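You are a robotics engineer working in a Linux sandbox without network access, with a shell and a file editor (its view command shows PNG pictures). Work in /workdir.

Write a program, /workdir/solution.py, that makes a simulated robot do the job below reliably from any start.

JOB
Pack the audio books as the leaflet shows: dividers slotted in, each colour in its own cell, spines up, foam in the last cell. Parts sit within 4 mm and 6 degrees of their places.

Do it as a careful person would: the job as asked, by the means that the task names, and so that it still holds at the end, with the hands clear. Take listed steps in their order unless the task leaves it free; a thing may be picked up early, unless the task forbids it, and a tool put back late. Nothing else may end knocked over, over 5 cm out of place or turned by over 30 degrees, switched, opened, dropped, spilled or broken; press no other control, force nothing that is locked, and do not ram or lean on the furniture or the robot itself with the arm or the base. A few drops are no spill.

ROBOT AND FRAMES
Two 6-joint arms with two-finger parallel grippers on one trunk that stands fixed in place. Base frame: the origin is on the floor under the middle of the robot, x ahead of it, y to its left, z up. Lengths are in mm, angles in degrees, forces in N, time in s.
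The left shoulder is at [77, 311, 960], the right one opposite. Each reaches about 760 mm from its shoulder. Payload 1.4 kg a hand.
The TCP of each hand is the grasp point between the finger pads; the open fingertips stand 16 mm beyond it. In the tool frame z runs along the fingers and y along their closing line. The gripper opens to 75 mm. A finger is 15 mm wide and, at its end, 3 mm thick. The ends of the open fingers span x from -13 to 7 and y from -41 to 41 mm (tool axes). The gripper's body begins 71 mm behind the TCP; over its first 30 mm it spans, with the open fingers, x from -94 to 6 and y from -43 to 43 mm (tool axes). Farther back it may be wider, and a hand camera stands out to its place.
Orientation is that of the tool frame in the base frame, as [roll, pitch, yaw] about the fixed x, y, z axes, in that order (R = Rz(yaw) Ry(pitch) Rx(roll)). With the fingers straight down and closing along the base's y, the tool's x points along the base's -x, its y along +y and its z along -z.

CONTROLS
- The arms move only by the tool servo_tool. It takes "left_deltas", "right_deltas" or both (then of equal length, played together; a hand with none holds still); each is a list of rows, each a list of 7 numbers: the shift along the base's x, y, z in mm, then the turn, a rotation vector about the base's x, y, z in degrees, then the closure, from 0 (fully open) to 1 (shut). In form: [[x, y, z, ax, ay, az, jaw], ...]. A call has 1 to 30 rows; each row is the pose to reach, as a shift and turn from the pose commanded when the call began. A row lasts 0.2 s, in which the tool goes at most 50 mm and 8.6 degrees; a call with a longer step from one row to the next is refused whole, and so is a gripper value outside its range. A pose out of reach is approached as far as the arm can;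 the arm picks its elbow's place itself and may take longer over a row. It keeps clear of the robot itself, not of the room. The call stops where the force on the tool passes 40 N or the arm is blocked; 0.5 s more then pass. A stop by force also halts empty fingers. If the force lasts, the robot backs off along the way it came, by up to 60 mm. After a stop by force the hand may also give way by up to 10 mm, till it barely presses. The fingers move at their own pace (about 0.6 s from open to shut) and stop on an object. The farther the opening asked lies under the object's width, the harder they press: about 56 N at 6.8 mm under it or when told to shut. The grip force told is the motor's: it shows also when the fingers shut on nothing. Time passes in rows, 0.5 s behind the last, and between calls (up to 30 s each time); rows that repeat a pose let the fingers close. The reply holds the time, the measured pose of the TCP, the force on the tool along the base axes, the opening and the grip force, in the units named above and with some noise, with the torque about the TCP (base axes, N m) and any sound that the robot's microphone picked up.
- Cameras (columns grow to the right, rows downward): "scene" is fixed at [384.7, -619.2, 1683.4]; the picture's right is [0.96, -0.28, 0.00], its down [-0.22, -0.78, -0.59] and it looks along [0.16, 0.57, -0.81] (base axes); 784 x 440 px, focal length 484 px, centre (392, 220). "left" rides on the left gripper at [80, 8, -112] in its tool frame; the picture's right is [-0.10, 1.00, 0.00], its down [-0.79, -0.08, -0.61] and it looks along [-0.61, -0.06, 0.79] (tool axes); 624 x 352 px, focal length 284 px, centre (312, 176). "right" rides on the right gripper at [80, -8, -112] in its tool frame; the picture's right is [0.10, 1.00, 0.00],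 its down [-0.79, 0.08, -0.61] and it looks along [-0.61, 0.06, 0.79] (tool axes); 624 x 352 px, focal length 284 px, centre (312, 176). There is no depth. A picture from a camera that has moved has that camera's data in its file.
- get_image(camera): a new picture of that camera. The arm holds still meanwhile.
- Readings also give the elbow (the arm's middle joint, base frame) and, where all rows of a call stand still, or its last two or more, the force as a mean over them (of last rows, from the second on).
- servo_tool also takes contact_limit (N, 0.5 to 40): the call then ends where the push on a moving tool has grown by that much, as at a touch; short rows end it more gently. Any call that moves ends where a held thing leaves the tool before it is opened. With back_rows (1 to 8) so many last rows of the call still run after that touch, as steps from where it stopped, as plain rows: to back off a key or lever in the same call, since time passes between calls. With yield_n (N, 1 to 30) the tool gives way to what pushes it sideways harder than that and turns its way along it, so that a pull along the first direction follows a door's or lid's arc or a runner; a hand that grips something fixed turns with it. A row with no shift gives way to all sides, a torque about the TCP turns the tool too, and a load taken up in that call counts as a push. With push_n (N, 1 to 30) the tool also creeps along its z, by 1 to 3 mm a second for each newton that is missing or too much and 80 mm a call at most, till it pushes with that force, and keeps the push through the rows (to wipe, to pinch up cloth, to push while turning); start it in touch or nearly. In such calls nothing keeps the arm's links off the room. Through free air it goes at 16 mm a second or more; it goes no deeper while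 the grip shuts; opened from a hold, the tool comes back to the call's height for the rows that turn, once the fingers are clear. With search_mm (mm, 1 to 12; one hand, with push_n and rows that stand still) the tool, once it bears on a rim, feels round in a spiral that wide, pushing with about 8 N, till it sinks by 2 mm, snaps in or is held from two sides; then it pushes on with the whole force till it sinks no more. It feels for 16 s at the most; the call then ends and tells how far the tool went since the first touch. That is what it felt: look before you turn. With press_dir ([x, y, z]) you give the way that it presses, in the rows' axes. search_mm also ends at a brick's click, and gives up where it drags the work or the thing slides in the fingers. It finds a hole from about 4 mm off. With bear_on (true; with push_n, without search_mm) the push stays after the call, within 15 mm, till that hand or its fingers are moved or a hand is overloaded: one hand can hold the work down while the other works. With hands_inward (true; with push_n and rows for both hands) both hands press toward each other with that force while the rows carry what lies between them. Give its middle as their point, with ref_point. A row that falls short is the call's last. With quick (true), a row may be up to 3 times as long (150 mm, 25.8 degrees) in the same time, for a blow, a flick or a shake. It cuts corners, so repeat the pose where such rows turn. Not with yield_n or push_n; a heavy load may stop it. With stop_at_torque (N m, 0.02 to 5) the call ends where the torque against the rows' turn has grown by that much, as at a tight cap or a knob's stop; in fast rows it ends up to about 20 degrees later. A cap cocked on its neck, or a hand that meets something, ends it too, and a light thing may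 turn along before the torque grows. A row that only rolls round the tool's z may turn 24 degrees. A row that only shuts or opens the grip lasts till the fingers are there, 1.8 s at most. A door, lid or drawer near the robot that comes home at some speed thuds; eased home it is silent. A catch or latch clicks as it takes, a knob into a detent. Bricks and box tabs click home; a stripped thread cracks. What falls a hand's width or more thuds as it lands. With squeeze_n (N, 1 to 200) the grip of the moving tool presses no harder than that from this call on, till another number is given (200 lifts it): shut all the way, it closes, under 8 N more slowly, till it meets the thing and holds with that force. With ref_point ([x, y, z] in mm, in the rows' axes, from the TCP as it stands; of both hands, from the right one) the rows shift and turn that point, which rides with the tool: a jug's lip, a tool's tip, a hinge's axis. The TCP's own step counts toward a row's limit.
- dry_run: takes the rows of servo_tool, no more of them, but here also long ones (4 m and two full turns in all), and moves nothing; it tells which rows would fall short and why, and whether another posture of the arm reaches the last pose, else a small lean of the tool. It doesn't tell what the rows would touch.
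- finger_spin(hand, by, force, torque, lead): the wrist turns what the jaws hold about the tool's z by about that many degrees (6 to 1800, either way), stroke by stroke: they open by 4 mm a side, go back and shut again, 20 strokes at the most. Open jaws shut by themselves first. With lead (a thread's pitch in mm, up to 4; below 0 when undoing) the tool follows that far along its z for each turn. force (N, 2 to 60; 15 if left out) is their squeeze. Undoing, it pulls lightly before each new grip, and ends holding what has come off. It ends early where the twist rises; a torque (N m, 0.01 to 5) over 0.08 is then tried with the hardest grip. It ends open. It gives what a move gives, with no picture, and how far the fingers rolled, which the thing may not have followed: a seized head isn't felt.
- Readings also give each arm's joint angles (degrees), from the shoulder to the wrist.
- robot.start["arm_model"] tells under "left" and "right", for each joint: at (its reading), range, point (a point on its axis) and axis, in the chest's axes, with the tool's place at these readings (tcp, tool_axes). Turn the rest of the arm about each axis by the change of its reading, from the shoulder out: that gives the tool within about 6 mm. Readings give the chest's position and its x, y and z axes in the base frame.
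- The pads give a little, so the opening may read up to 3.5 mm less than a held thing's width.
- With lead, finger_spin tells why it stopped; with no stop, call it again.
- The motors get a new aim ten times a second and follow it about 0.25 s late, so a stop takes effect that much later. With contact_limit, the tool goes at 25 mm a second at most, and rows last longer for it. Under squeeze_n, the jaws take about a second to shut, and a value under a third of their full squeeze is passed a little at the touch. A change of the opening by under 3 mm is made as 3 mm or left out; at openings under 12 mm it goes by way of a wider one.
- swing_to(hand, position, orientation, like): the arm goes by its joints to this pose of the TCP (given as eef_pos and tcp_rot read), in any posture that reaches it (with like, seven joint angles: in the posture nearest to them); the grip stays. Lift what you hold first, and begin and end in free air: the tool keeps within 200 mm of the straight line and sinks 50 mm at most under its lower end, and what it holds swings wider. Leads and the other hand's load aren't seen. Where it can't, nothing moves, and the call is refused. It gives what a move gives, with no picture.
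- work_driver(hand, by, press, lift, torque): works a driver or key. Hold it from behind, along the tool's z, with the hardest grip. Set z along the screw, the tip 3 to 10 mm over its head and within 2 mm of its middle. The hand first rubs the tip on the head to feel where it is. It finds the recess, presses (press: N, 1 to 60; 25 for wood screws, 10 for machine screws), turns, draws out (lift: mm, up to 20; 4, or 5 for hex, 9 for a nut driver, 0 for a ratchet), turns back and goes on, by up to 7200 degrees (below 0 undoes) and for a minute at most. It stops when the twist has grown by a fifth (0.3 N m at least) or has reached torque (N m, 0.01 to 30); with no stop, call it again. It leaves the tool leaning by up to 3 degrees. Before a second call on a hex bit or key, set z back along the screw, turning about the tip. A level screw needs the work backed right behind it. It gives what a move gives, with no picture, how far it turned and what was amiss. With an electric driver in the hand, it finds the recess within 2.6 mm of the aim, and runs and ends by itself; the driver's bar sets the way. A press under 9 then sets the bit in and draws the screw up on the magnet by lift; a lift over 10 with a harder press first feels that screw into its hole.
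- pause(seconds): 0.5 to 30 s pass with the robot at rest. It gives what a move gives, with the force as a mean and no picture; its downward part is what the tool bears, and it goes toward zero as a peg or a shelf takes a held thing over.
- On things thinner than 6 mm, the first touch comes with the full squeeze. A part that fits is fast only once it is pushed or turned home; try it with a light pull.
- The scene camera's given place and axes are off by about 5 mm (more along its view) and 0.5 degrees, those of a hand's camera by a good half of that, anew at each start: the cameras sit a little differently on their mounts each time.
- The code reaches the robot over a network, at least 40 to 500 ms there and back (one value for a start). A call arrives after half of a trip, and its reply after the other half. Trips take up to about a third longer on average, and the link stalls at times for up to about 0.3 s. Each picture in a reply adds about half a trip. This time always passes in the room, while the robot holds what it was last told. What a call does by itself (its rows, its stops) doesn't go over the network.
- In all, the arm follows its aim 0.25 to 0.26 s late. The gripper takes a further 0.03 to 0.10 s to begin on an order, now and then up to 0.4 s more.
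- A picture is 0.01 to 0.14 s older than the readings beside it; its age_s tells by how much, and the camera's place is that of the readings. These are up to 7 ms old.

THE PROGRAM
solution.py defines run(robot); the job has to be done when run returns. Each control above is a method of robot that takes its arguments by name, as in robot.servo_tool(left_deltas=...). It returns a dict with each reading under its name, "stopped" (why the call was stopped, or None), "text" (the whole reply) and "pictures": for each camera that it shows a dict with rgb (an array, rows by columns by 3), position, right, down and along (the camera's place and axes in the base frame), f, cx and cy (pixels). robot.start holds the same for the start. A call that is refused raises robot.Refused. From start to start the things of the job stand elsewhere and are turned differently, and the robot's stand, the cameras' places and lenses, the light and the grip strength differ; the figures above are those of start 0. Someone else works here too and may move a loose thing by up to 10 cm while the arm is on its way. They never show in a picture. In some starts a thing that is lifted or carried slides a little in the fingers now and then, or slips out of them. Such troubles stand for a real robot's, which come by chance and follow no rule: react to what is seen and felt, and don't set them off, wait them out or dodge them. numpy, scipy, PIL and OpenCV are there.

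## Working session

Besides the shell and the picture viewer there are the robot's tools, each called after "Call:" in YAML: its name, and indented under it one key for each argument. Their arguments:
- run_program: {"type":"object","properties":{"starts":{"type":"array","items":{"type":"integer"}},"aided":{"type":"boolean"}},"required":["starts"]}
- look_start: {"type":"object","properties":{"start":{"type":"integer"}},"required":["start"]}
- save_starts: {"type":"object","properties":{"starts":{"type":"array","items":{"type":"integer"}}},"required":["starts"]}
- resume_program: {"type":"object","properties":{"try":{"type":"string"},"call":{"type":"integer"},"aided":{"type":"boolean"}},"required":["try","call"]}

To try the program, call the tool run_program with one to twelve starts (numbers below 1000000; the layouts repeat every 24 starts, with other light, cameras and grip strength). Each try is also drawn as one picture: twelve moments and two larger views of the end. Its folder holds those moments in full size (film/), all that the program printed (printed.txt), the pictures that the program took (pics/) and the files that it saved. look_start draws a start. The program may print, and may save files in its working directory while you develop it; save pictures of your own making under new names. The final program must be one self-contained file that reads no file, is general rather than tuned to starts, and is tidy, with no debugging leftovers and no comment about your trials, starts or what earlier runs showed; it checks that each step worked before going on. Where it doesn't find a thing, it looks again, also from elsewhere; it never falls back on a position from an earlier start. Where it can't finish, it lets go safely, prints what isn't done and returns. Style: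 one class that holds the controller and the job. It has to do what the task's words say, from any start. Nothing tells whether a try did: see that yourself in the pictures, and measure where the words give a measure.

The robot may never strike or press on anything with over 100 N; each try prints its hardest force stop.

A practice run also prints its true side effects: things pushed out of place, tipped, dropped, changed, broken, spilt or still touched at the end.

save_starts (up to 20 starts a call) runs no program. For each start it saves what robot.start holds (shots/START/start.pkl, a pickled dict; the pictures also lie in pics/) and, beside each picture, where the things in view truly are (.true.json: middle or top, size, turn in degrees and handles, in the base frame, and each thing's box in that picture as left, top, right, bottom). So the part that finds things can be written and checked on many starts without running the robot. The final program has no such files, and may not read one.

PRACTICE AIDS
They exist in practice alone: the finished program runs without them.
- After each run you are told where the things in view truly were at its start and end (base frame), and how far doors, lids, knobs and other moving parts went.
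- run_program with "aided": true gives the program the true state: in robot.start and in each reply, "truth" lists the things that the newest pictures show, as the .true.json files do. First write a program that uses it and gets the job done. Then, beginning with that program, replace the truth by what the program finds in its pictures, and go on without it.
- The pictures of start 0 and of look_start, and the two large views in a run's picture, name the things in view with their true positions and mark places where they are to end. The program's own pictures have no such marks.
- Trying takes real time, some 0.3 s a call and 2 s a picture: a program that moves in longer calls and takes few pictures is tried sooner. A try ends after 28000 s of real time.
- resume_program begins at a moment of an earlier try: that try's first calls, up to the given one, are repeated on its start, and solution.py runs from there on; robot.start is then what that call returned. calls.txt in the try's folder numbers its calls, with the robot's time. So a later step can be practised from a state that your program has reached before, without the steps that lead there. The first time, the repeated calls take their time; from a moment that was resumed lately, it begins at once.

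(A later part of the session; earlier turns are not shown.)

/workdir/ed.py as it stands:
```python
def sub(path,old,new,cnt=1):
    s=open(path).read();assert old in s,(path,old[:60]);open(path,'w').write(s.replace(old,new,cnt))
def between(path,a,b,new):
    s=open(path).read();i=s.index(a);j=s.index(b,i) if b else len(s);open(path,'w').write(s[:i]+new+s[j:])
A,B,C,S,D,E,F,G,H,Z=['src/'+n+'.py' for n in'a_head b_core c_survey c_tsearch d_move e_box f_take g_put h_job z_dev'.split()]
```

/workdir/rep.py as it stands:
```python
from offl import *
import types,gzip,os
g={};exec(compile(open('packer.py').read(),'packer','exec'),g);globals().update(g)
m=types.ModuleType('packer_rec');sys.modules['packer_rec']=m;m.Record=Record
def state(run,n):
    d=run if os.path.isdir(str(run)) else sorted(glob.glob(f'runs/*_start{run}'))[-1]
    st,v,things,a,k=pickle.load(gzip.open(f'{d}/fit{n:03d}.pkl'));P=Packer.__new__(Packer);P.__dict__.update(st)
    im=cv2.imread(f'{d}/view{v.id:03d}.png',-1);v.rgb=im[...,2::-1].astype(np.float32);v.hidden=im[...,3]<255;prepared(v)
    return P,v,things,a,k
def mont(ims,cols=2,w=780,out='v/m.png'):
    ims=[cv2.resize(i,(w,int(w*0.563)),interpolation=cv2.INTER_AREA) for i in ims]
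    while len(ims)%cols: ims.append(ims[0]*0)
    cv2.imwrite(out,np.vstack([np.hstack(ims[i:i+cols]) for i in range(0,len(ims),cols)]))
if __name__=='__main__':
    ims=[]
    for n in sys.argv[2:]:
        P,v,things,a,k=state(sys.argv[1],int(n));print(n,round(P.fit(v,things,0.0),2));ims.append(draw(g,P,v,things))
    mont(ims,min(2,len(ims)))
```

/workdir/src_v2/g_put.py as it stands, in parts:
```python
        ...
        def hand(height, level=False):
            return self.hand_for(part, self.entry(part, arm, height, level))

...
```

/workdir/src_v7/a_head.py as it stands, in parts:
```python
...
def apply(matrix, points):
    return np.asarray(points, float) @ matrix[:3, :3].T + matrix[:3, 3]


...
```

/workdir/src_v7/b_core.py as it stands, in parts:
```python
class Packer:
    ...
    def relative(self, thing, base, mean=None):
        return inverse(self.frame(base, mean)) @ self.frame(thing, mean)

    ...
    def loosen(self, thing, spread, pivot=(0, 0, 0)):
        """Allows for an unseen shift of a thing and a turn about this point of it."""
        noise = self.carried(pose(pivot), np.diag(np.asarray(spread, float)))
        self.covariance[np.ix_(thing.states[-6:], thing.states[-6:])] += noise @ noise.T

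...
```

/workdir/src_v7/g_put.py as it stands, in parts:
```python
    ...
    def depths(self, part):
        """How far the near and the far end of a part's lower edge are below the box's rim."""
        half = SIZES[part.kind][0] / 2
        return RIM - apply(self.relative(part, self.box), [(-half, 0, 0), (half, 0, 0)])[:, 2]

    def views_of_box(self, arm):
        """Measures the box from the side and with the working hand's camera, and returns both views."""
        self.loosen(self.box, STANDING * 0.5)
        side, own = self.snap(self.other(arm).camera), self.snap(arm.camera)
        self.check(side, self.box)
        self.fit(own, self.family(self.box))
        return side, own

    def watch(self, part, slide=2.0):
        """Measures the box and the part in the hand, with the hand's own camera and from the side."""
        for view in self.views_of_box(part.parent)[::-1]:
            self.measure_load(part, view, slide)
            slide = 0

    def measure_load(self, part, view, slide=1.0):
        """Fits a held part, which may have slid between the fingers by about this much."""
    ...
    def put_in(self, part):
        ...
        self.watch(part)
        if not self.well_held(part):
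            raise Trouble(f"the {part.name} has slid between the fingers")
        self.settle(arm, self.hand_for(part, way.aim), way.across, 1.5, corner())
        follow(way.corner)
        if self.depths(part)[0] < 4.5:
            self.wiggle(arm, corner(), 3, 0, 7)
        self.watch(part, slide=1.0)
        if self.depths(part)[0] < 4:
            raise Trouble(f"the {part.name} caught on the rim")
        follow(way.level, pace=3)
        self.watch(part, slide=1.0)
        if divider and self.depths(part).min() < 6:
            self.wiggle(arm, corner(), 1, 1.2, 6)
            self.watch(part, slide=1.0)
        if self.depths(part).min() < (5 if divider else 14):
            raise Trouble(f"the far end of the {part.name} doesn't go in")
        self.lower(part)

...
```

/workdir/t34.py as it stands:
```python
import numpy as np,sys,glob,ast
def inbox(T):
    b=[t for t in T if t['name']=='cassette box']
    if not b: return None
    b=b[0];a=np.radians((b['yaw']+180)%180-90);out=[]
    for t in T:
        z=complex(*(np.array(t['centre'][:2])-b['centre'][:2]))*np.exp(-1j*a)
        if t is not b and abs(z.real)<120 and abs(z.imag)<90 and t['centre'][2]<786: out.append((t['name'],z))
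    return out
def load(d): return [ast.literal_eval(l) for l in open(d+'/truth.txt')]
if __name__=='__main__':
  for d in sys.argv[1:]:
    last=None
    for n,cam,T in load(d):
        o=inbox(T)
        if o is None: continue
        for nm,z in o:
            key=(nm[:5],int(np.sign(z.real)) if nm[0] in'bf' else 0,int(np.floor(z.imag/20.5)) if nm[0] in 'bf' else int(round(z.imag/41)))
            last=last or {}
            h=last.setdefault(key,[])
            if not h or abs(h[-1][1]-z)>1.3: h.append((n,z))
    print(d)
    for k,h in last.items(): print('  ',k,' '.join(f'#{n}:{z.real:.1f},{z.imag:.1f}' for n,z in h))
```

```bash
cd /workdir && python3 rep.py runs/044_start460 100 101 104 105 2>&1 | tail -5; sed -n 125,142p runs/044_start460/log.txt | cut -c1-150; sed -n 1,352p src/b_core.py
```

```text
100 0.61
101 0.59
104 0.45
105 0.65
      fit 86 view 36 left boxx2 m=0.70 z=1.9
      fit 87 view 36 left crossx1 m=nan 
      fit 88 view 36 left crossx1 m=nan 
      fit 89 view 35 right crossx1 m=0.67 z=1.9
   seen [-117.5   40.6   12.2] [117.5  40.1  11.2] in hand [-69.   -0.6  52.2   0.1 165.7   1.4] #98
      fit 90 view 37 right boxx3 m=0.65 z=3.3
      fit 91 view 38 left boxx3 m=0.60 z=4.1
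      fit 92 view 37 right crossx1 m=0.75 z=0.5
      fit 93 view 38 left crossx1 m=0.29 z=0.3
      fit 94 view 37 right crossx1 m=0.33 z=3.0
      fit 95 view 37 right crossx1 m=0.23 z=1.0
INSPECT cross divider m=0.75 [ 1.4 -0.8  1.7 -3.1  0.5  0.6] True #102
GRIP cross divider right at=[-68.    0.   46.8] tilt=8 lean=0 roll=0 open=22 serves=True cost=8 #102
      fit 96 view 39 right rackx10 m=0.60 z=3.2
      try [ 1.2 -0.3  1.9  0.   0.4 -0.2] [0. 0. 0. 0. 0. 0.]
   closed 2.1
   glide [ -89.  -300.7  122.6] [ 145.7 -313.3  124.3] #109
      fit 97 view 40 left boxx3 m=0.66 z=2.8
class Packer:
    """The controller and the job."""

    def __init__(self, robot):
        self.robot = robot
        self.random = np.random.default_rng(0)
        self.mean, self.covariance = np.zeros(0), np.zeros((0, 0))
        self.things, self.parts, self.racks = [], [], []
        self.box = self.foam = self.label_side = None
        self.certain = self.add_states(np.zeros(6))
        self.arms = [self.make_arm(name, side) for name, side in (("left", 1), ("right", -1))]
        self.scene = self.make_camera("scene", None, [6, 6, 8, 0.5, 0.5, 0.5])
        self.prior = self.mean.copy(), self.covariance.copy()

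    # ------------------------------------------------------------ the filter

    def add_states(self, spread):
        known = len(self.mean)
        self.mean = np.r_[self.mean, np.zeros(len(spread))]
        self.covariance = np.pad(self.covariance, (0, len(spread)))
        self.covariance[known:, known:] = np.diag(np.square(spread))
        return np.arange(known, len(self.mean))

    def add_thing(self, kind, shape, parent, place, spread):
        thing = Record(kind=kind, name=kind, shape=shape, parent=parent, place=place, match=0.0, lost=False,
                       states=self.add_states(spread))
        self.things.append(thing)
        return thing

    def frame(self, thing, mean=None):
        """The true pose of a thing, camera or hand in the base frame."""
        mean = self.mean if mean is None else mean
        if thing is None:
            return np.eye(4)
        error = mean[thing.states]
        if thing.kind == "arm":
            return self.true_pose(thing, thing.angles, thing.reading, error)
        return self.frame(thing.parent, mean) @ thing.place @ pose(error[:3], error[3:])

    def sensitivity(self, thing, known):
        """How a frame moves, along its own axes, with each state; known is a cache."""
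        if thing is None:
            return np.zeros((6, len(self.mean)))
        if id(thing) not in known:
            back = inverse(self.frame(thing))
            rows = self.carried(back @ self.frame(thing.parent), self.sensitivity(thing.parent, known))
            if thing.kind == "arm":
                for state in thing.states:
                    mean = self.mean.copy()
                    mean[state] += 0.1
                    rows[:, state] = twist(back @ self.frame(thing, mean)) / 0.1
            else:
                rows[:, thing.states] = np.eye(6)
            known[id(thing)] = rows
        return known[id(thing)]

    @staticmethod
    def carried(matrix, rows):
        """Small motions of a frame, seen in another frame in which the first has this pose."""
        turn = matrix[:3, :3] @ rows[3:]
        return np.vstack([matrix[:3, :3] @ rows[:3] + np.cross(matrix[:3, 3], np.radians(turn).T).T, turn])

    def relative(self, thing, base, mean=None):
        return inverse(self.frame(base, mean)) @ self.frame(thing, mean)

    def relative_sensitivity(self, thing, base, known):
        return (self.sensitivity(thing, known)
                - self.carried(self.relative(base, thing), self.sensitivity(base, known)))

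    def attach(self, thing, parent):
        """From now on the thing rides with this parent."""
        change = np.eye(len(self.mean))
        change[thing.states] = self.relative_sensitivity(thing, parent, {})
        self.covariance = change @ self.covariance @ change.T
        thing.place, thing.parent = self.relative(thing, parent), parent
        self.mean[thing.states] = 0

    def reframe(self, thing, change):
        """Describes a symmetrical thing in another of its frames."""
        error, rates = self.mean[thing.states], self.carried(inverse(change), np.eye(6))
        thing.place = thing.place @ pose(error[:3], error[3:]) @ change
        self.mean[thing.states] = 0
        self.covariance[thing.states] = rates @ self.covariance[thing.states]
        self.covariance[:, thing.states] = self.covariance[:, thing.states] @ rates.T

    def loosen(self, thing, spread, pivot=(0, 0, 0)):
        """Allows for an unseen shift of a thing and a turn about this point of it."""
        noise = self.carried(pose(pivot), np.diag(np.asarray(spread, float)))
        self.covariance[np.ix_(thing.states[-6:], thing.states[-6:])] += noise @ noise.T

    def reset(self, thing, parent, place, spread, axes=slice(None)):
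        """Gives a thing a new place and forgets what was known about these axes of it."""
        thing.parent, thing.place, thing.lost = parent, place, False
        self.mean[thing.states] = 0
        self.covariance[thing.states[axes]] = 0
        self.covariance[:, thing.states[axes]] = 0
        self.loosen(thing, spread)

    def lose(self, thing):
        """Notes that a thing isn't where it was thought to be."""
        self.reset(thing, None, self.frame(thing), np.zeros(6))
        thing.lost = True

    def known(self):
        return [thing for thing in self.things if not thing.lost and not (thing.parent and thing.parent.lost)]

    def standing(self):
        return [thing for thing in self.known() if thing.parent not in self.arms]

    def family(self, parent):
        return [parent] + [part for part in self.parts if part.parent is parent]

    def load(self, arm):
        return next((thing for thing in self.things if thing.parent is arm), None)

    def ground(self, thing):
        """A thing's x, y and heading."""
        matrix = self.frame(thing)
        return np.array([*matrix[:2, 3], heading(matrix)])

    # ------------------------------------------------------------ the arms

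    # Spread of an arm's errors: joint zeros, joint gains, sag under gravity, shift and
    # lean of its base, and a remainder at the hand that changes with the posture.
    ARM_SPREAD = np.r_[[1, 1, 1, 3, 3, 3], [0.25] * 6, [0.4] * 3, [8, 8, 8, 0.3, 0.3],
                       [0.9] * 3, [0.18] * 3]

    def make_arm(self, name, side):
        start = self.robot.start
        model = start["arm_model"][name]
        chest = np.eye(4)
        chest[:3, :3], chest[:3, 3] = np.transpose(start["chest axes"]), start["chest position"]
        home = np.eye(4)
        home[:3, :3], home[:3, 3] = np.transpose(model["tool_axes"]), model["tcp"]
        limits = np.array(model["range"])
        joints = np.flatnonzero(limits[:, 1] > limits[:, 0])
        axes = np.array(model["axis"])[joints] @ chest[:3, :3].T
        arm = Record(kind="arm", name=name, side=side, parent=None, lost=False, joints=joints,
                     limits=limits[joints], zero=np.array(model["at"])[joints], home=chest @ home,
                     pivots=apply(chest, np.array(model["point"])[joints]),
                     axes=axes / np.linalg.norm(axes, axis=1)[:, None],
                     states=self.add_states(self.ARM_SPREAD), trim=np.zeros(6), held=0.0)
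        self.take_reading(arm, start)
        arm.command, arm.opening, arm.seen_at = arm.reading, arm.width, arm.angles
        arm.camera = self.make_camera(name, arm, [2.5, 2.5, 2.5, 0.3, 0.3, 0.3])
        return arm

    @staticmethod
    def take_reading(arm, reply):
        arm.reading = np.eye(4)
        arm.reading[:3, :3] = Rotation.from_euler("xyz", reply[arm.name + "_tcp_rot"], degrees=True).as_matrix()
        arm.reading[:3, 3] = reply[arm.name + "_eef_pos"]
        arm.posture = list(reply[arm.name + "_joint angles"])
        arm.angles = np.array(arm.posture)[arm.joints]
        arm.width = reply[arm.name + "_gripper_width"]

    @staticmethod
    def chain(arm, angles):
        """The hand's nominal pose and the joints' pivots and axes at these angles."""
        matrix, pivots, axes = np.eye(4), np.empty((6, 3)), np.empty((6, 3))
        for k, angle in enumerate(angles - arm.zero):
            pivots[k], axes[k] = apply(matrix, arm.pivots[k]), matrix[:3, :3] @ arm.axes[k]
            step = pose(turn=arm.axes[k] * angle)
            step[:3, 3] = arm.pivots[k] - step[:3, :3] @ arm.pivots[k]
            matrix = matrix @ step
        return matrix @ arm.home, pivots, axes

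    def jacobian(self, arm, angles):
        """The hand's shift and turn for a degree of each joint."""
        hand, pivots, axes = self.chain(arm, angles)
        return np.vstack([np.radians(np.cross(axes, hand[:3, 3] - pivots).T), axes.T])

    def true_pose(self, arm, angles, reading, error):
        nominal, pivots, axes = self.chain(arm, angles)
        levers = apply(nominal, (-30, 0, -100)) - pivots[1:4]
        bend = error[:6] + error[6:12] * (angles - arm.zero) / 60
        bend[1:4] += error[12:15] * np.cross(axes[1:4], levers)[:, 2] / (400, 300, 100)
        base = pose(arm.pivots[0] + error[15:18], (*error[18:20], 0)) @ pose(-arm.pivots[0])
        return (base @ self.chain(arm, angles + bend)[0] @ inverse(nominal) @ reading
                @ pose(error[20:23], error[23:]))

    def solve(self, arm, goal, angles=(0, 35, 85, 40, 90, 0)):
        """Joint angles for a nominal pose, and by how much they miss it."""
        angles, weights = np.array(angles, float), np.array([1, 1, 1, 3, 3, 3])
        for _ in range(25):
            miss = offset(self.chain(arm, angles)[0], goal) * weights
            if np.linalg.norm(miss) < 0.1:
                break
            rates = self.jacobian(arm, angles) * weights[:, None]
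            step = np.linalg.solve(rates.T @ rates + 0.01 * np.eye(6), rates.T @ miss)
            step *= min(1, 35 / np.abs(step).max())
            angles = np.clip(angles + step, *arm.limits.T)
        return angles, np.linalg.norm(miss)

    def posture_for(self, arm, goal, rounds):
        """The pose as it will be read, the joint angles and their miss when the hand truly has this pose."""
        reading = arm.reading @ inverse(self.frame(arm)) @ goal
        angles, miss = self.solve(arm, reading)
        for _ in range(rounds if miss < 30 else 0):
            reading = reading @ inverse(self.true_pose(arm, angles, reading, self.mean[arm.states])) @ goal
            angles, miss = self.solve(arm, reading, angles)
        return reading, angles, miss

    def as_read(self, arm, goal):
        """The reading to aim at for a true pose. The hand is tilted a little where the elbow would be stretched."""
        reading, angles, _ = self.posture_for(arm, goal, 2)
        for _ in range(4):
            if angles[2] > ELBOW:
                break
            reading = moved(reading, turn=np.cross((0, 0, 1), self.inward(arm, reading)))
            angles = self.solve(arm, reading)[0]
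        return reading

    def joint_slack(self, arm, goal):
        """The degrees that the tightest joint has to spare at this true pose; below 0 it is out of reach."""
        _, angles, miss = self.posture_for(arm, goal, 1)
        return min(np.abs(arm.limits - angles[:, None]).min(), (angles[2] - ELBOW) / 2.2) - miss

    def slack(self, arm, goal):
        """The joints' slack, or less where the hand comes near the robot's body."""
        points = apply(goal, np.vstack(hand_hulls(OPENING)))
        return min(self.joint_slack(arm, goal), np.max(points[:, ::2] - PLINTH, axis=1).min() / 2)

    def reaches(self, arm, goal, spare=6):
        return self.slack(arm, goal) > spare

    # ------------------------------------------------------------ seeing

    def make_camera(self, name, arm, spread):
        place = camera_pose(self.robot.start["pictures"][name])
        if arm is not None:
            place = inverse(arm.reading) @ place
        return Record(kind="camera", name=name, parent=arm, place=place, states=self.add_states(spread))

    def snap(self, camera):
        """Takes a picture and prepares it for fitting."""
        picture = self.robot.get_image(camera=camera.name)["pictures"][camera.name]
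        if camera.parent is not None:
            self.renew_remainder(camera.parent, picture)
        view = Record(camera=camera, rgb=np.array(picture["rgb"], np.float32), focal=picture["f"],
                      centre=np.array([picture["cx"], picture["cy"]]) - 0.5)
        view.hidden = np.any([self.arm_mask(view, arm, self.frame(arm), arm.angles)
                              for arm in self.arms], axis=0)
        return prepared(view)

    def renew_remainder(self, arm, picture):
        """The farther the arm has moved since its last picture, the less its remainder holds."""
        arm.reading = camera_pose(picture) @ inverse(arm.camera.place)
        kept = 0.98 * np.exp(-0.5 * np.sum((arm.angles - arm.seen_at) ** 2) / 30 ** 2)
        states, arm.seen_at = arm.states[-6:], arm.angles
        self.mean[states] *= kept
        self.covariance[states] *= kept
        self.covariance[:, states] *= kept
        self.covariance[states, states] += (1 - kept ** 2) * self.ARM_SPREAD[-6:] ** 2

    def arm_mask(self, view, arm, hand, angles):
        """The pixels that an arm may hide."""
        mask = np.zeros(view.rgb.shape[:2], np.uint8)
        hulls = hand_hulls(arm.width)
        if arm is view.camera.parent:
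            del hulls[3:]
        else:
            links = np.vstack([apply(inverse(hand), self.chain(arm, angles)[1][1:5]), (-44, 0, -130)])
            hulls += [36 * CUBE + point for a, b in zip(links, links[1:]) for point in np.linspace(a, b, 7)]
        to_camera = inverse(self.frame(view.camera)) @ hand
        for hull in hulls:
            points = apply(to_camera, hull)
            if points[:, 2].min() > 10:
                cv2.fillConvexPoly(mask, cv2.convexHull(project(view, points).astype(np.int32)), 1)
        return cv2.dilate(mask, np.ones((11, 11), np.uint8)) > 0

    def visible_edges(self, view, things, mean, alone=False):
        """Points on those edges of the things that the camera should see."""
        solids = {thing: (self.relative(thing, view.camera, mean), thing.shape)
                  for thing in things + ([] if alone else self.known())}
        columns = []
        for index, thing in enumerate(things):
            matrix = solids[thing][0]
            spacing = np.clip(4 * np.linalg.norm(matrix[:3, 3]) / view.focal, 2, 8)
            edges = edge_points(thing.shape, spacing)
            facing = ((apply(inverse(matrix), (0, 0, 0)) - edges.point) * edges.normals > 0).any(1)
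            rough = (edges.point[:, 2] < 0.5) & (thing.parent is None)
            columns.append(np.c_[edges.point, edges.along, apply(matrix, edges.point),
                                 edges.along @ matrix[:3, :3].T, edges.edge + 1000 * index, rough][facing])
        rows = np.vstack(columns)
        pixels = project(view, rows[:, 6:9])
        tangents = project(view, rows[:, 6:9] + 0.1 * rows[:, 9:12]) - pixels
        lengths = np.linalg.norm(tangents, axis=1)
        keep = ((rows[:, 8] > 25) & (lengths * rows[:, 8] > 0.025 * view.focal)
                & (pixels > 3).all(1) & (pixels < np.array(view.hidden.shape[::-1]) - 4).all(1))
        if not alone:
            keep &= ~look_up(view.hidden[None], pixels)
        rows, pixels, normals = rows[keep], pixels[keep], tangents[keep] / lengths[keep, None] @ [[0, 1], [-1, 0]]
        hits = [cast(np.zeros(3), np.c_[(pixels + k * normals - view.centre) / view.focal, np.ones(len(rows))],
                     list(solids.values())) for k in (-0.02, 0.02)]
        on = [(np.abs(depth - rows[:, 8]) < 0.5) & (solid == rows[:, 12] // 1000) for depth, solid, _ in hits]
        keep = ((on[0] | on[1]) & (np.minimum(hits[0][0], hits[1][0]) > rows[:, 8] - 0.5)
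                & ~(on[0] & on[1] & (hits[0][2] == hits[1][2])))
        rows, crease = rows[keep], (on[0] & on[1])[keep]
        _, edge, counts = np.unique(rows[:, 12], return_inverse=True, return_counts=True)
        return Record(point=rows[:, :3], along=rows[:, 3:6], owner=(rows[:, 12] // 1000).astype(int),
                      count=counts[edge], rough=rows[:, 13] > 0, crease=crease,
                      weight=np.where(crease, 0.4, 0.7) / np.sqrt(counts[edge] + 4))

    def edge_geometry(self, view, things, edges, mean):
        """Pixels and normals of edge points, and how they move with their thing."""
        matrices = np.array([self.relative(thing, view.camera, mean) for thing in things])[edges.owner]
        turns = matrices[:, :3, :3]
        points = np.einsum("nij,nj->ni", turns, edges.point) + matrices[:, :3, 3]
        depth = np.maximum(points[:, 2], 10)[:, None, None]
        rates = view.focal / depth * (turns[:, :2] - points[:, :2, None] / depth * turns[:, 2:])
        tangents = np.einsum("nij,nj->ni", rates, edges.along)
        normals = tangents / np.linalg.norm(tangents, axis=1)[:, None] @ [[0, 1], [-1, 0]]
        rates = np.concatenate([rates, np.radians(np.cross(edges.point[:, None], rates))], axis=2)
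        return project(view, points), normals, rates, view.focal / depth[:, 0, 0]

    def fit(self, view, things, least=MATCH):
        """Fits the things' edges to a picture and learns from it if enough of them match.

        Returns the share that matches; it is not a number if the things are out of sight.
        """
        for thing in things:
            thing.match = np.nan
        edges = self.visible_edges(view, things, self.mean)
        if len(edges.point) < 20:
            return np.nan
        values, vectors = np.linalg.eigh(self.covariance)
        root, known = vectors * np.sqrt(np.maximum(values, 0)), {}
        motions = np.vstack([self.relative_sensitivity(thing, view.camera, known) for thing in things]) @ root
        basis = np.linalg.svd(motions, full_matrices=False)[2].T
        problem = Record(view=view, things=things, root=root @ basis,
                         motions=(motions @ basis).reshape(len(things), 6, -1))
        results = [self.refine(problem, guess) for guess in self.guesses(problem, edges)]
        result = max(results, key=lambda result: result.score)
        if result.match >= least:
            shrink = np.eye(len(result.guess)) - np.linalg.inv(result.information)
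            self.mean = self.mean + problem.root @ result.guess
            self.covariance = self.covariance - problem.root @ shrink @ problem.root.T
        for thing, match in zip(things, result.matches):
            thing.match = match
        return result.match

    def fit_loosely(self, view, things, doubts):
        """Fits with more room for some things, given as the arguments of loosen. The room goes if it fails."""
        covariance = self.covariance.copy()
        for doubt in doubts:
            self.loosen(*doubt)
        match = self.fit(view, things, MATCH + 0.04)
        if not match >= MATCH + 0.04:
            self.covariance = covariance
        return match
```

View /workdir/v/m.png

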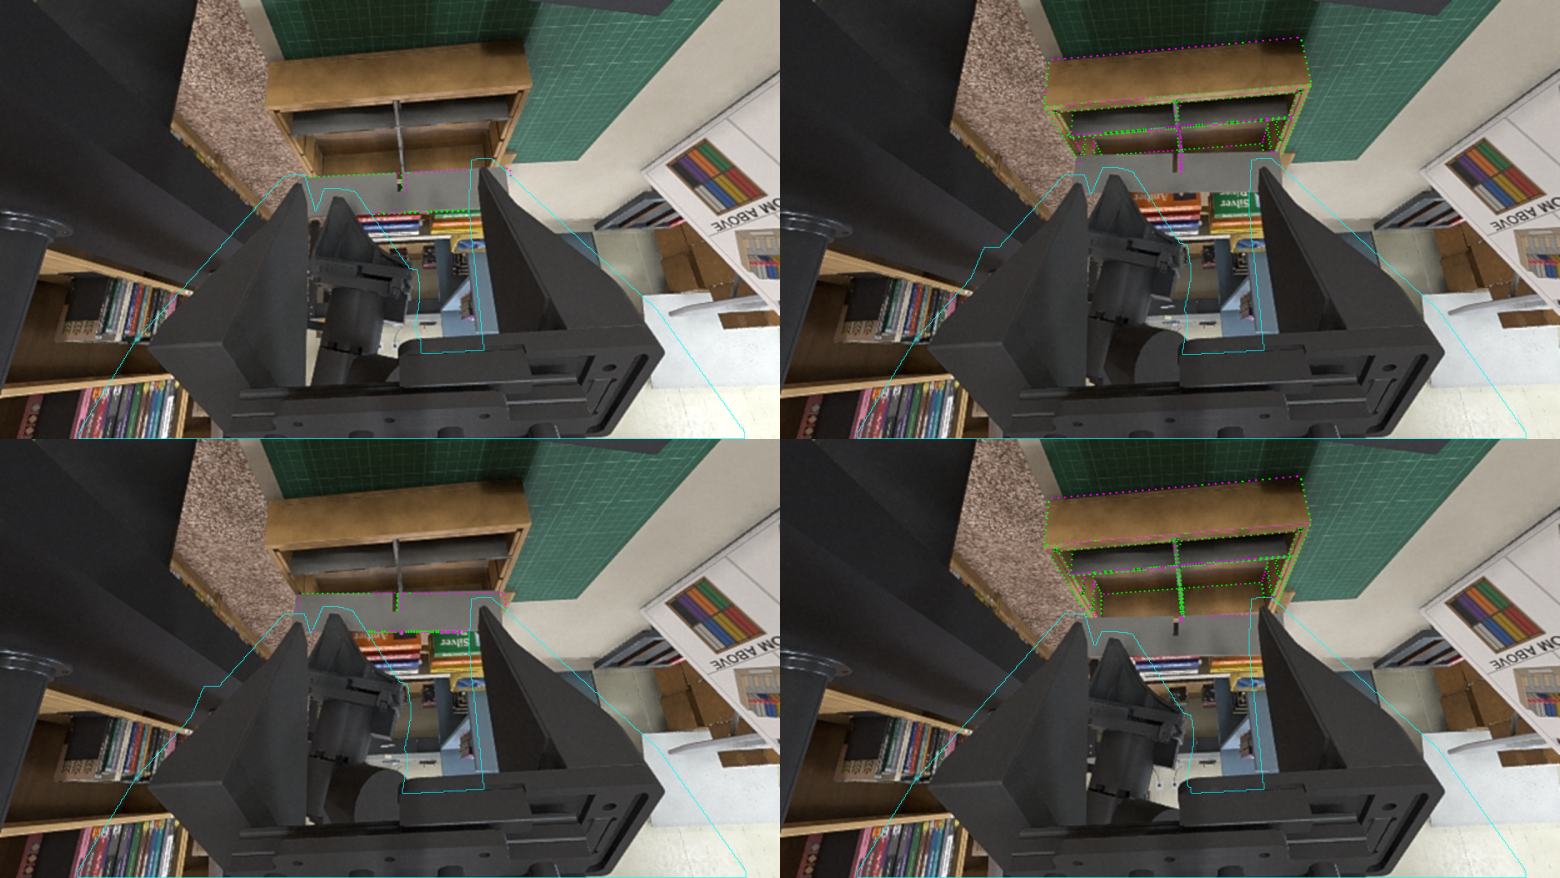

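```bash
cd /workdir && cat > t38.py <<'EOF'
from rep import *
import re,copy
from t34 import load
np.set_printoptions(precision=1,suppress=True,linewidth=180)
def cases(d):
    L=open(d+'/log.txt').read().split('\n');T={n:t for n,c,t in load(d)};out=[]
    for i,x in enumerate(L):
        if x.startswith('   seen') and ('crossx1' in L[i-1] or 'combx1' in L[i-1]) and 'x1' in L[i-2] and 'box' in L[i-3]:
            f=[np.array(list(map(float,s.split()))) for s in re.findall(r'\[(.*?)\]',x)]
            if f[0][2]>72: out.append((int(L[i-2].split()[1]),int(L[i-1].split()[1]),int(x.split('#')[1]),T[int(x.split('#')[1])]))
    return out
def truth(T):
    b=[t for t in T if t['name']=='cassette box'][0];a=np.radians((b['yaw']+180)%180-90)
    p=max([t for t in T if 'divider' in t['name']],key=lambda t:t['centre'][2])
    z=complex(*(np.array(p['centre'][:2])-b['centre'][:2]))*np.exp(-1j*a);return np.array([z.real,z.imag,p['centre'][2]-740])
for d in sys.argv[1:]:
    for own,side,n,T in cases(d):
        try: t=truth(T)
        except Exception: continue
        res=[]
        for var in range(4):
            P,vo,things,a,k=state(d,own);P2,vs,*_=state(d,side);part=things[0]
            vs.camera=[a_.camera for a_ in P.arms if a_.name==vs.camera.name][0]
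            order=(vo,vs) if var in(0,2) else (vs,vo);s=0 if var<2 else 5
            for v in order: P.measure_load(part,v,s);s=0
            e=apply(P.relative(part,P.box),(0,0,24))-t;res.append(e[[part.kind=='comb',2] if 0 else [int(part.kind=='comb'),2]])
        print(d[-3:],n,part.kind,*res,flush=True)
EOF
(python3 t38.py runs/044_start4* > v/a.txt &  python3 t38.py runs/043_start4* > v/b.txt; wait); cat v/a.txt v/b.txt | head -130
```

```text
456 59 comb [0.1 0.3] [0.1 0.3] [0.1 0.3] [0.1 0.4]
456 83 cross [-0.3  1.5] [-0.3  1.6] [-0.3  1.5] [-0.4  1.6]
456 110 cross [-0.3  0.2] [-0.3  0.3] [-0.3  0.2] [-0.4  0.6]
456 134 cross [-1.7  0.7] [-1.8  0.9] [-1.7  0.7] [-1.8  0.9]
457 55 comb [-0.5  0.8] [-0.6  0.8] [-0.5  0.9] [-0.6  0.8]
458 56 comb [0.5 0.1] [ 0.4 -0. ] [0.5 0.1] [-0.3  0.4]
458 83 cross [-0.1  0.8] [-0.1  0.8] [-0.1  0.8] [-0.1  0.8]
459 53 comb [-0.5  0.5] [-0.4  0.5] [-0.4  0.5] [-0.3  0.5]
459 79 cross [-1.5  0.8] [-1.5  0.8] [-1.5  0.8] [-1.5  0.7]
459 142 cross [-1.2  1.1] [-1.1  1.1] [-1.2  1.1] [-1.1  1.1]
460 60 comb [1.4 0.6] [2.4 0.8] [1.3 0.3] [1.2 0.4]
460 112 cross [4.6 1.5] [-0.1  1.5] [4.8 1.6] [-0.1  1.5]
460 121 cross [4.8 1.2] [4.8 1.1] [4.7 1.2] [-0.2  0.9]
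460 130 cross [4.5 0.7] [4.5 0.7] [4.5 0.7] [4.6 0.7]
460 140 cross [5.2 1.7] [5.2 1.8] [5.2 1.8] [0.2 1.5]
460 150 cross [5.  0.5] [5.  0.5] [5.  0.5] [0.1 0.3]
460 159 cross [4.2 1.3] [4.1 1.3] [4.2 1.3] [-0.8  1.1]
460 168 cross [5.  1.5] [4.9 1.5] [5.1 1.5] [0.1 1.2]
460 177 cross [4.8 1.8] [4.9 1.8] [4.9 1.8] [-0.   1.5]
460 186 cross [4.1 1.8] [4.1 1.8] [4.2 1.8] [4.2 1.6]
460 195 cross [3.9 1.7] [3.9 1.7] [3.9 1.7] [3.9 1.7]
460 221 cross [-0.2  1.2] [-0.2  1.1] [4.5 1.4] [-0.3  1.1]
460 292 cross [0.5 1.3] [0.1 1.2] [0.5 1.3] [0.1 1.2]
461 53 comb [-0.   0.8] [0.  0.8] [-0.   0.8] [0.  0.8]
461 79 cross [0.6 1.3] [0.6 1.3] [0.6 1.3] [0.6 1.3]
462 56 comb [-0.9  0.2] [-1.   0.2] [-0.9  0.3] [-1.   0.2]
462 81 cross [ 0.3 -0.5] [ 0.3 -0.5] [ 0.3 -0.2] [ 0.3 -0.3]
462 106 cross [0.  0.6] [-0.1  0.8] [-0.   0.6] [-0.1  0.9]
462 132 cross [-1.4  2.2] [-1.4  2.2] [-1.5  2.2] [-1.4  2.2]
463 53 comb [-0.7  0.2] [-0.7  0. ] [-0.6  0.1] [-0.7 -0. ]
463 78 cross [-0.2  0.5] [-0.1  0.4] [-0.2  0.5] [-0.2  0.5]
463 106 cross [-0.2  0.4] [-0.2  0.4] [-0.2  0.4] [-0.2  0.4]
463 133 cross [-0.8  1.1] [-0.8  1.1] [-0.9  1.1] [-0.9  1.1]
464 53 comb [-0.8  1.3] [-0.8  1.3] [-0.8  1.4] [-0.8  1.4]
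464 77 cross [-0.3  1.7] [-0.4  1.6] [-0.4  1.6] [-0.4  1.5]
464 127 cross [-0.3  0.7] [-0.2  0.6] [-0.3  0.7] [-0.2  0.6]
465 52 comb [-0.7  0.7] [-0.8  0.6] [-0.7  0.7] [-0.7  0.6]
465 77 cross [0.9 0.2] [0.9 0.2] [1.  0.2] [0.9 0.2]
465 107 cross [ 1.8 -0.9] [ 1.9 -0.9] [ 1.8 -0.9] [ 1.9 -0.9]
465 134 cross [0.4 0.9] [0.2 0.9] [0.5 1. ] [0.2 0.9]
466 54 comb [-0.2  0.7] [-0.2  0.7] [-0.2  0.7] [-0.2  0.7]
466 78 cross [-0.2  0.9] [-0.2  1. ] [-0.2  0.9] [-0.2  1. ]
466 102 cross [-0.1  0.4] [-0.1  0.5] [-0.1  0.4] [-0.1  0.5]
466 127 cross [-1.6  0.7] [-1.6  0.7] [-1.6  0.7] [-1.6  0.7]
475 52 comb [-0.5 -0.1] [-0.3 -0. ] [-0.5 -0. ] [-0.2  0. ]
475 80 cross [1.6 1.5] [1.6 1.6] [1.6 1.6] [1.6 1.6]
444 59 comb [-1.3  0.5] [-0.2  0.5] [0.  0.6] [-0.1  0.5]
444 84 cross [0.9 0.7] [0.9 0.7] [0.9 0.6] [0.9 0.7]
444 109 cross [-0.7 -1. ] [-0.8 -1. ] [-0.6 -0.9] [ 2.  -0.6]
444 134 cross [-0.9 -0.7] [-0.9 -0.7] [-0.9 -0.7] [-0.9 -0.7]
445 54 comb [-0.4  1.3] [-0.3  1.1] [-0.5  1.4] [ 1.6 -0.5]
445 79 cross [0.4 0.8] [0.4 0.8] [0.4 0.9] [0.4 0.9]
445 103 cross [-0.  -0.7] [-0.  -0.7] [-0.1 -0.7] [-0.  -0.7]
445 128 cross [-0.5  0.7] [-0.5  0.7] [-0.5  0.7] [-0.4  0.8]
446 81 comb [-0.7  0.9] [-0.7  0.8] [-0.7  0.9] [-0.7  0.9]
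446 110 cross [0.3 0.7] [0.5 0.2] [0.3 0.6] [0.5 0.2]
447 54 comb [0.  0.9] [-2.   2.7] [0.2 0.9] [-1.9  2.8]
447 105 cross [-0.3  0.1] [-0.5  0.3] [-0.3  0.1] [-0.5  0.3]
447 131 cross [-0.1  0.9] [-0.3  0.9] [-0.1  0.8] [-0.3  0.8]
448 55 comb [-1.1  0.1] [-1.2 -0.1] [-0.7  0.7] [-1.2 -0.2]
449 103 cross [0.8 0.2] [0.8 0.1] [0.8 0.2] [0.8 0.1]
449 130 cross [ 0.4 -0.5] [ 0.4 -0.5] [ 0.4 -0.5] [ 0.4 -0.5]
450 114 cross [-0.7  0.3] [-0.9  0.3] [-0.7  0.3] [-0.9  0.3]
450 139 cross [-1.4  1.3] [-1.2  1.4] [-1.4  1.2] [-1.2  1.5]
451 61 comb [0.5 0.7] [0.6 0.8] [0.4 0.7] [0.6 0.8]
452 52 comb [-0.5  1. ] [0.3 2. ] [-0.5  1. ] [0.4 2. ]
452 77 cross [-0.   0.8] [-0.   0.8] [-0.   0.7] [-0.1  0.8]
452 103 cross [-0.5 -0. ] [-0.5  0.1] [-0.5 -0. ] [-0.6  0.1]
452 127 cross [0.3 0.5] [0.5 0.5] [0.3 0.4] [0.5 0.6]
453 62 comb [-0.7 -0. ] [-0.8 -0.2] [-0.7  0. ] [-0.7 -0.2]
453 87 cross [0.1 0.9] [0.1 1. ] [0.1 0.9] [0.1 1. ]
453 117 cross [-0.5  0. ] [-0.6  0.2] [-0.5  0. ] [-0.6  0.3]
453 142 cross [-0.8  1.5] [-0.8  1.5] [-0.8  1.5] [-0.8  1.5]
454 51 comb [-0.2  0.6] [-0.   0.5] [-0.2  0.6] [0.1 0.4]
454 75 cross [-1.3  1.1] [-1.2  1.1] [-1.3  1. ] [-1.3  1.1]
```

```bash
cd /workdir && python3 - <<'EOF'
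from ed import *
sub(G,'''        """Measures the box and the part in the hand, with the hand's own camera and from the side."""
        for view in self.views_of_box(part.parent)[::-1]:
''','''        """Measures the box and the part in the hand. The view that shows more of the part is used first."""
        side, own = self.views_of_box(part.parent)
        for view in (side, own) if part.kind == "cross" else (own, side):
''',1)
sub(G,'''        if self.depths(part)[0] < 4:
            raise''','''        if self.depths(part)[0] < 4:
            self.loosen(part, (5, 0, 0, 0, 0, 0))
            raise''',1)
EOF
grep -v '^      ' runs/044_start475/log.txt | awk '/GRIP white/{f=1} f' | head -120 | cut -c1-170
```

```text
GRIP white cassette left at=[-5.   0.  69.1] tilt=12 lean=0 roll=0 open=36 serves=True cost=15 #315
   closed 16.3
   glide [ 40.6 293.3 112.7] [149.6 290.2 110.9] #322
   seen [-109.3   66.6  112.7] [ -1.4  66.8 128.3] in hand [ -6.1   0.4  66.8   0.2 167.5  -0.1] #325
   settle [-108.6   68.    83.4] [-0.6 68.2 98.6] #327
   glide [-109.3   67.5   43.8] [-1.2 67.7 58.2] #328
   seen [-109.    67.2   44.5] [-1.  67.6 58.8] in hand [ -6.    0.3  66.6   0.2 167.1  -0.1] #330
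   glide [-112.9   65.9   33.9] [-3.9 66.  35.5] #331
   seen [-113.2   65.7   34.3] [-4.2 65.5 35.6] in hand [ -5.9   0.4  67.1   0.2 166.9  -0.2] #333
   glide [-112.9   69.8   13. ] [-3.9 70.1 13.3] #334
   seen [-113.4   69.2   12.9] [-4.4 69.5 12.6] in hand [ -5.7   0.4  67.7   0.2 166.6  -0.2] #336
INSPECT white cassette m=0.80 [-0.3 -0.   0.4  2.4 -0.3 -0.1] True #340
GRIP white cassette right at=[ 0.   0.  68.5] tilt=5 lean=0 roll=0 open=36 serves=True cost=5 #340
   closed 16.4
   glide [-101.8 -255.8  122.4] [   7.1 -258.7  123. ] #347
   seen [-106.9   49.4  114.9] [  1.1  49.2 129.6] in hand [ -0.4   0.   62.7   0.1 175.    0.1] #350
   settle [-107.9   50.7   82.4] [ 0.2 50.6 96.6] #351
   glide [-113.7   50.    54.6] [-5.6 50.5 68. ] #352
   wiggle [-114.4   50.    53.5] [-6.3 50.5 67.2] #353
   seen [-114.6   51.6   53.3] [-6.7 52.6 68.6] in hand [ -0.7   0.   62.7   0.1 175.9   0.2] #355
Trying again: the white cassette caught on the rim
   glide [-114.    53.1  119.6] [ -6.1  54.3 134.8] #356
   seen [-104.2   51.2  114.8] [  3.6  50.8 130.9] in hand [ -1.1   0.   63.3   0.1 176.2   0.1] #359
   settle [-107.3   51.1   84.7] [  0.7  51.1 100.1] #362
   glide [-107.4   52.4   52.8] [ 0.5 52.4 68.1] #363
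   wiggle [-107.3   52.2   52.6] [ 0.6 52.1 68.3] #364
   seen [-108.8   52.7   53.9] [-0.8 53.1 68.5] in hand [ -0.5   0.1  63.3   0.  175.6   0.1] #366
Trying again: the white cassette caught on the rim
   glide [-108.6   53.7  122.2] [ -0.6  54.1 136.9] #367
   seen [-104.    51.6  113.7] [  3.6  51.1 131. ] in hand [ -0.9   0.   62.2  -0.  177.    0.1] #370
   settle [-107.    52.5   84.2] [ 0.9 52.7 99.7] #375
   glide [-108.2   52.8   52.2] [-0.2 52.8 67.3] #376
   seen [-108.    52.3   52.7] [-0.2 52.7 69.4] in hand [ -0.9   0.1  61.9   0.  177.7   0.1] #378
   glide [-123.1   52.8   53. ] [-14.2  53.2  51.9] #379
   seen [-124.3   53.2   54.2] [-15.3  53.9  51.8] in hand [ -1.    0.   62.5  -0.  177.1   0.1] #381
Trying again: the far end of the white cassette doesn't go in
   glide [-122.1   48.9  123. ] [-13.1  50.2 123.8] #382
   seen [-107.9   50.9  118. ] [  0.1  50.3 132.9] in hand [ -1.3   0.   59.   -0.1 177.    0.1] #385
   settle [-108.    51.4   82. ] [ 0.  51.1 96.6] #392
   glide [-112.4   51.    50.3] [-4.3 51.2 63.8] #393
   seen [-112.6   51.8   53.4] [-4.4 52.2 66.3] in hand [ -1.1   0.1  56.3  -0.1 177.    0.1] #395
Left for later: the white cassette caught on the rim
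   glide [-115.    50.5  118.8] [ -6.7  51.2 130.7] #396
Trying again: the right hand doesn't get to its place
   glide [ -84.  -323.1  120.6] [  24.9 -325.3  123.4] #412
   settle [ -96.5 -323.1   38.6] [  12.4 -325.9   37.5] #421
   glide [ -96.9 -322.7   35.4] [  12.1 -325.3   34.1] #422
SETDOWN white cassette [ 387.2 -299.5  745.9   -0.    -0.     0.4] #424
GRIP green cassette left at=[-12.    0.   69.4] tilt=18 lean=0 roll=0 open=36 serves=True cost=18 #424
   closed 16.3
   glide [-89.6 335.6 122.1] [ 19.4 333.4 122.4] #432
   seen [  5.2 -62.1 112.1] [113.3 -62.5 125.9] in hand [-15.    0.2  69.8  -0.1 161.8  -0.4] #435
   settle [  7.9 -55.6  82. ] [115.9 -55.6  96.9] #437
   glide [  7.8 -55.9  45.2] [115.8 -55.9  60.3] #438
   seen [  7.7 -56.5  44.6] [115.5 -57.1  60.7] in hand [-15.    0.2  69.5   0.  162.3  -0.5] #440
   glide [  1.3 -56.6  35.5] [110.3 -56.4  36.6] #441
   seen [  0.7 -56.5  35. ] [109.7 -56.   35.8] in hand [-15.7   0.2  69.8   0.  162.1  -0.5] #443
   glide [  3.2 -51.5  11.8] [112.2 -50.9  12.3] #444
   seen [  1.9 -52.   12. ] [110.8 -51.3  12.3] in hand [-15.2   0.2  69.5   0.  162.   -0.5] #446
INSPECT green cassette m=0.86 [-1.  -0.3  1.1  1.1 -0.   0. ] True #450
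GRIP green cassette right at=[ 0.   0.  68.5] tilt=5 lean=0 roll=0 open=36 serves=True cost=5 #450
   closed 16.4
   glide [  17.7 -183.4  110.5] [ 126.6 -187.1  108.5] #459
   seen [  8.6 -70.2 122.9] [116.3 -70.3 139.5] in hand [ -0.4  -0.   68.7   0.  174.8  -0. ] #463
Trying again: the right hand doesn't get to its place
   glide [  9.4 -74.2 131.7] [117.1 -74.5 148.6] #476
   seen [  8.4 -75.2 115.4] [116.4 -75.  130.6] in hand [ -0.4  -0.   68.6   0.  174.7   0.1] #479
   settle [  9.6 -72.6  85.7] [117.4 -73.2 101.4] #481
   glide [  9.9 -71.2  55.2] [117.6 -71.8  71.8] #482
   wiggle [  9.  -72.4  54. ] [116.5 -73.4  71.8] #483
   seen [  9.9 -73.   54.5] [117.5 -74.   72.4] in hand [ -0.4  -0.1  68.8   0.1 174.7   0.2] #485
Trying again: the green cassette caught on the rim
   glide [ 12.2 -72.8 133.7] [119.4 -74.3 153.6] #486
   seen [  9.1 -72.9 109.9] [117.  -73.  125.1] in hand [ -0.3  -0.1  68.6   0.  174.8   0.2] #490
   settle [  8.7 -71.6  82.5] [116.6 -71.9  97.8] #491
   glide [  8.  -69.8  43. ] [115.9 -70.7  58.1] #492
   seen [  8.1 -70.4  43.5] [116.  -71.1  58.3] in hand [ -0.3  -0.1  68.7   0.1 174.6   0.2] #494
   glide [  0.8 -69.8  33.3] [109.8 -70.6  34.5] #495
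   seen [  0.5 -69.   33.1] [109.5 -69.7  35. ] in hand [  0.   -0.1  68.2   0.1 174.9   0.2] #497
   glide [  3.4 -71.8  32.1] [112.4 -73.   32.8] #498
   seen [  3.7 -71.6  32.1] [112.7 -72.6  34. ] in hand [  0.   -0.1  67.5   0.1 175.5   0.2] #500
INSPECT green cassette m=0.81 [-0.2  0.5  2.5  0.2 -0.3 -0.4] True #504
GRIP orange cassette right at=[-5.   0.  69.1] tilt=12 lean=0 roll=0 open=36 serves=True cost=17 #504
   closed 16.3
   glide [-102.8 -135.9  121.5] [   6.2 -138.8  122.4] #511
   seen [ 10.6 -15.1 112.6] [118.6 -13.8 127.3] in hand [ -6.7  -0.3  68.9  -0.  167.5   0.3] #514
   settle [  8.2 -16.   83.4] [116.1 -15.9  98.7] #516
   glide [  8.1 -15.6  44.4] [116.1 -15.5  59.3] #517
   seen [  6.5 -16.2  45.2] [114.6 -15.9  59.3] in hand [ -6.5  -0.3  68.9   0.  167.4   0.3] #519
   glide [  1.1 -15.4  33.6] [110.1 -15.5  34.3] #520
   seen [  0.7 -15.2  33. ] [109.7 -15.2  34.2] in hand [ -6.7  -0.4  69.3   0.  167.6   0.3] #522
   glide [ 3.3 -8.9 12.9] [112.3  -9.5  13.2] #523
   seen [  3.6 -11.1  13.1] [112.6 -11.7  13.2] in hand [ -6.6  -0.3  69.    0.  167.6   0.3] #525
INSPECT orange cassette m=0.59 [-0.3 -1.1  0.6 -0.6  0.6 -0. ] True #529
GRIP orange cassette right at=[-5.   0.  69.1] tilt=12 lean=0 roll=0 open=36 serves=True cost=12 #529
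   closed 16.3
   glide [  27.3 -218.5  111.9] [ 136.2 -221.8  109.8] #535
   seen [  4.5 -28.9 105.2] [112.9 -27.9 116.7] in hand [ -4.3   0.2  79.1   0.1 165.7  -0.1] #538
   settle [  9.  -31.6  82.2] [116.9 -31.5  97.6] #542
   glide [  8.3 -29.3  46.4] [116.2 -28.9  61.9] #543
   seen [  9.2 -30.7  47.6] [117.1 -30.2  63.5] in hand [ -4.7   0.3  77.9   0.3 165.9  -0.2] #545
   glide [  1.  -29.2  36.4] [110.  -29.3  37.7] #546
   seen [  0.5 -28.5  36.5] [109.5 -28.6  38.6] in hand [ -4.7   0.3  78.1   0.3 166.2  -0.2] #548
   glide [  4.4 -31.4  25.6] [113.4 -31.8  25.9] #549
   seen [  4.2 -31.9  25.6] [113.2 -32.2  26. ] in hand [ -4.7   0.3  78.1   0.2 166.2  -0.2] #551
INSPECT orange cassette m=0.86 [ 0.4 -0.5  4.4 -2.7  0.2 -0.2] True #555
GRIP purple cassette left at=[-5.   0.  69.1] tilt=12 lean=0 roll=0 open=36 serves=True cost=12 #555
   closed 16.3
   glide [-91.6 254.2 123.4] [ 17.3 252.  124.2] #562
   seen [  9.9  21.4 111.8] [117.7  21.  127.8] in hand [ -6.3   0.4  73.6  -0.1 167.8  -0.6] #565
   settle [ 8.6 25.7 84.4] [116.5  25.6  99.5] #568
   glide [ 7.6 26.1 46.4] [115.5  26.   61.7] #569
   seen [ 6.7 26.  47. ] [114.7  26.1  61.8] in hand [ -6.4   0.4  73.6  -0.  167.7  -0.5] #571
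   glide [ 1.2 25.3 36.7] [110.2  25.1  37.3] #572
   seen [ 0.1 24.7 36.4] [109.1  24.6  35.5] in hand [ -6.6   0.3  73.9   0.  166.9  -0.4] #574
   glide [ 3.8 30.5  9.5] [112.8  30.7  10.1] #575
   seen [ 3.6 30.7  8.3] [112.6  30.9   9.3] in hand [ -6.3   0.3  74.5  -0.  167.2  -0.4] #577
INSPECT purple cassette m=0.86 [-0.1  0.7 -0.4  0.4 -0.  -0.1] True #581
GRIP purple cassette left at=[-5.   0.  69.1] tilt=12 lean=0 roll=0 open=36 serves=True cost=12 #581
   closed 16.3
```

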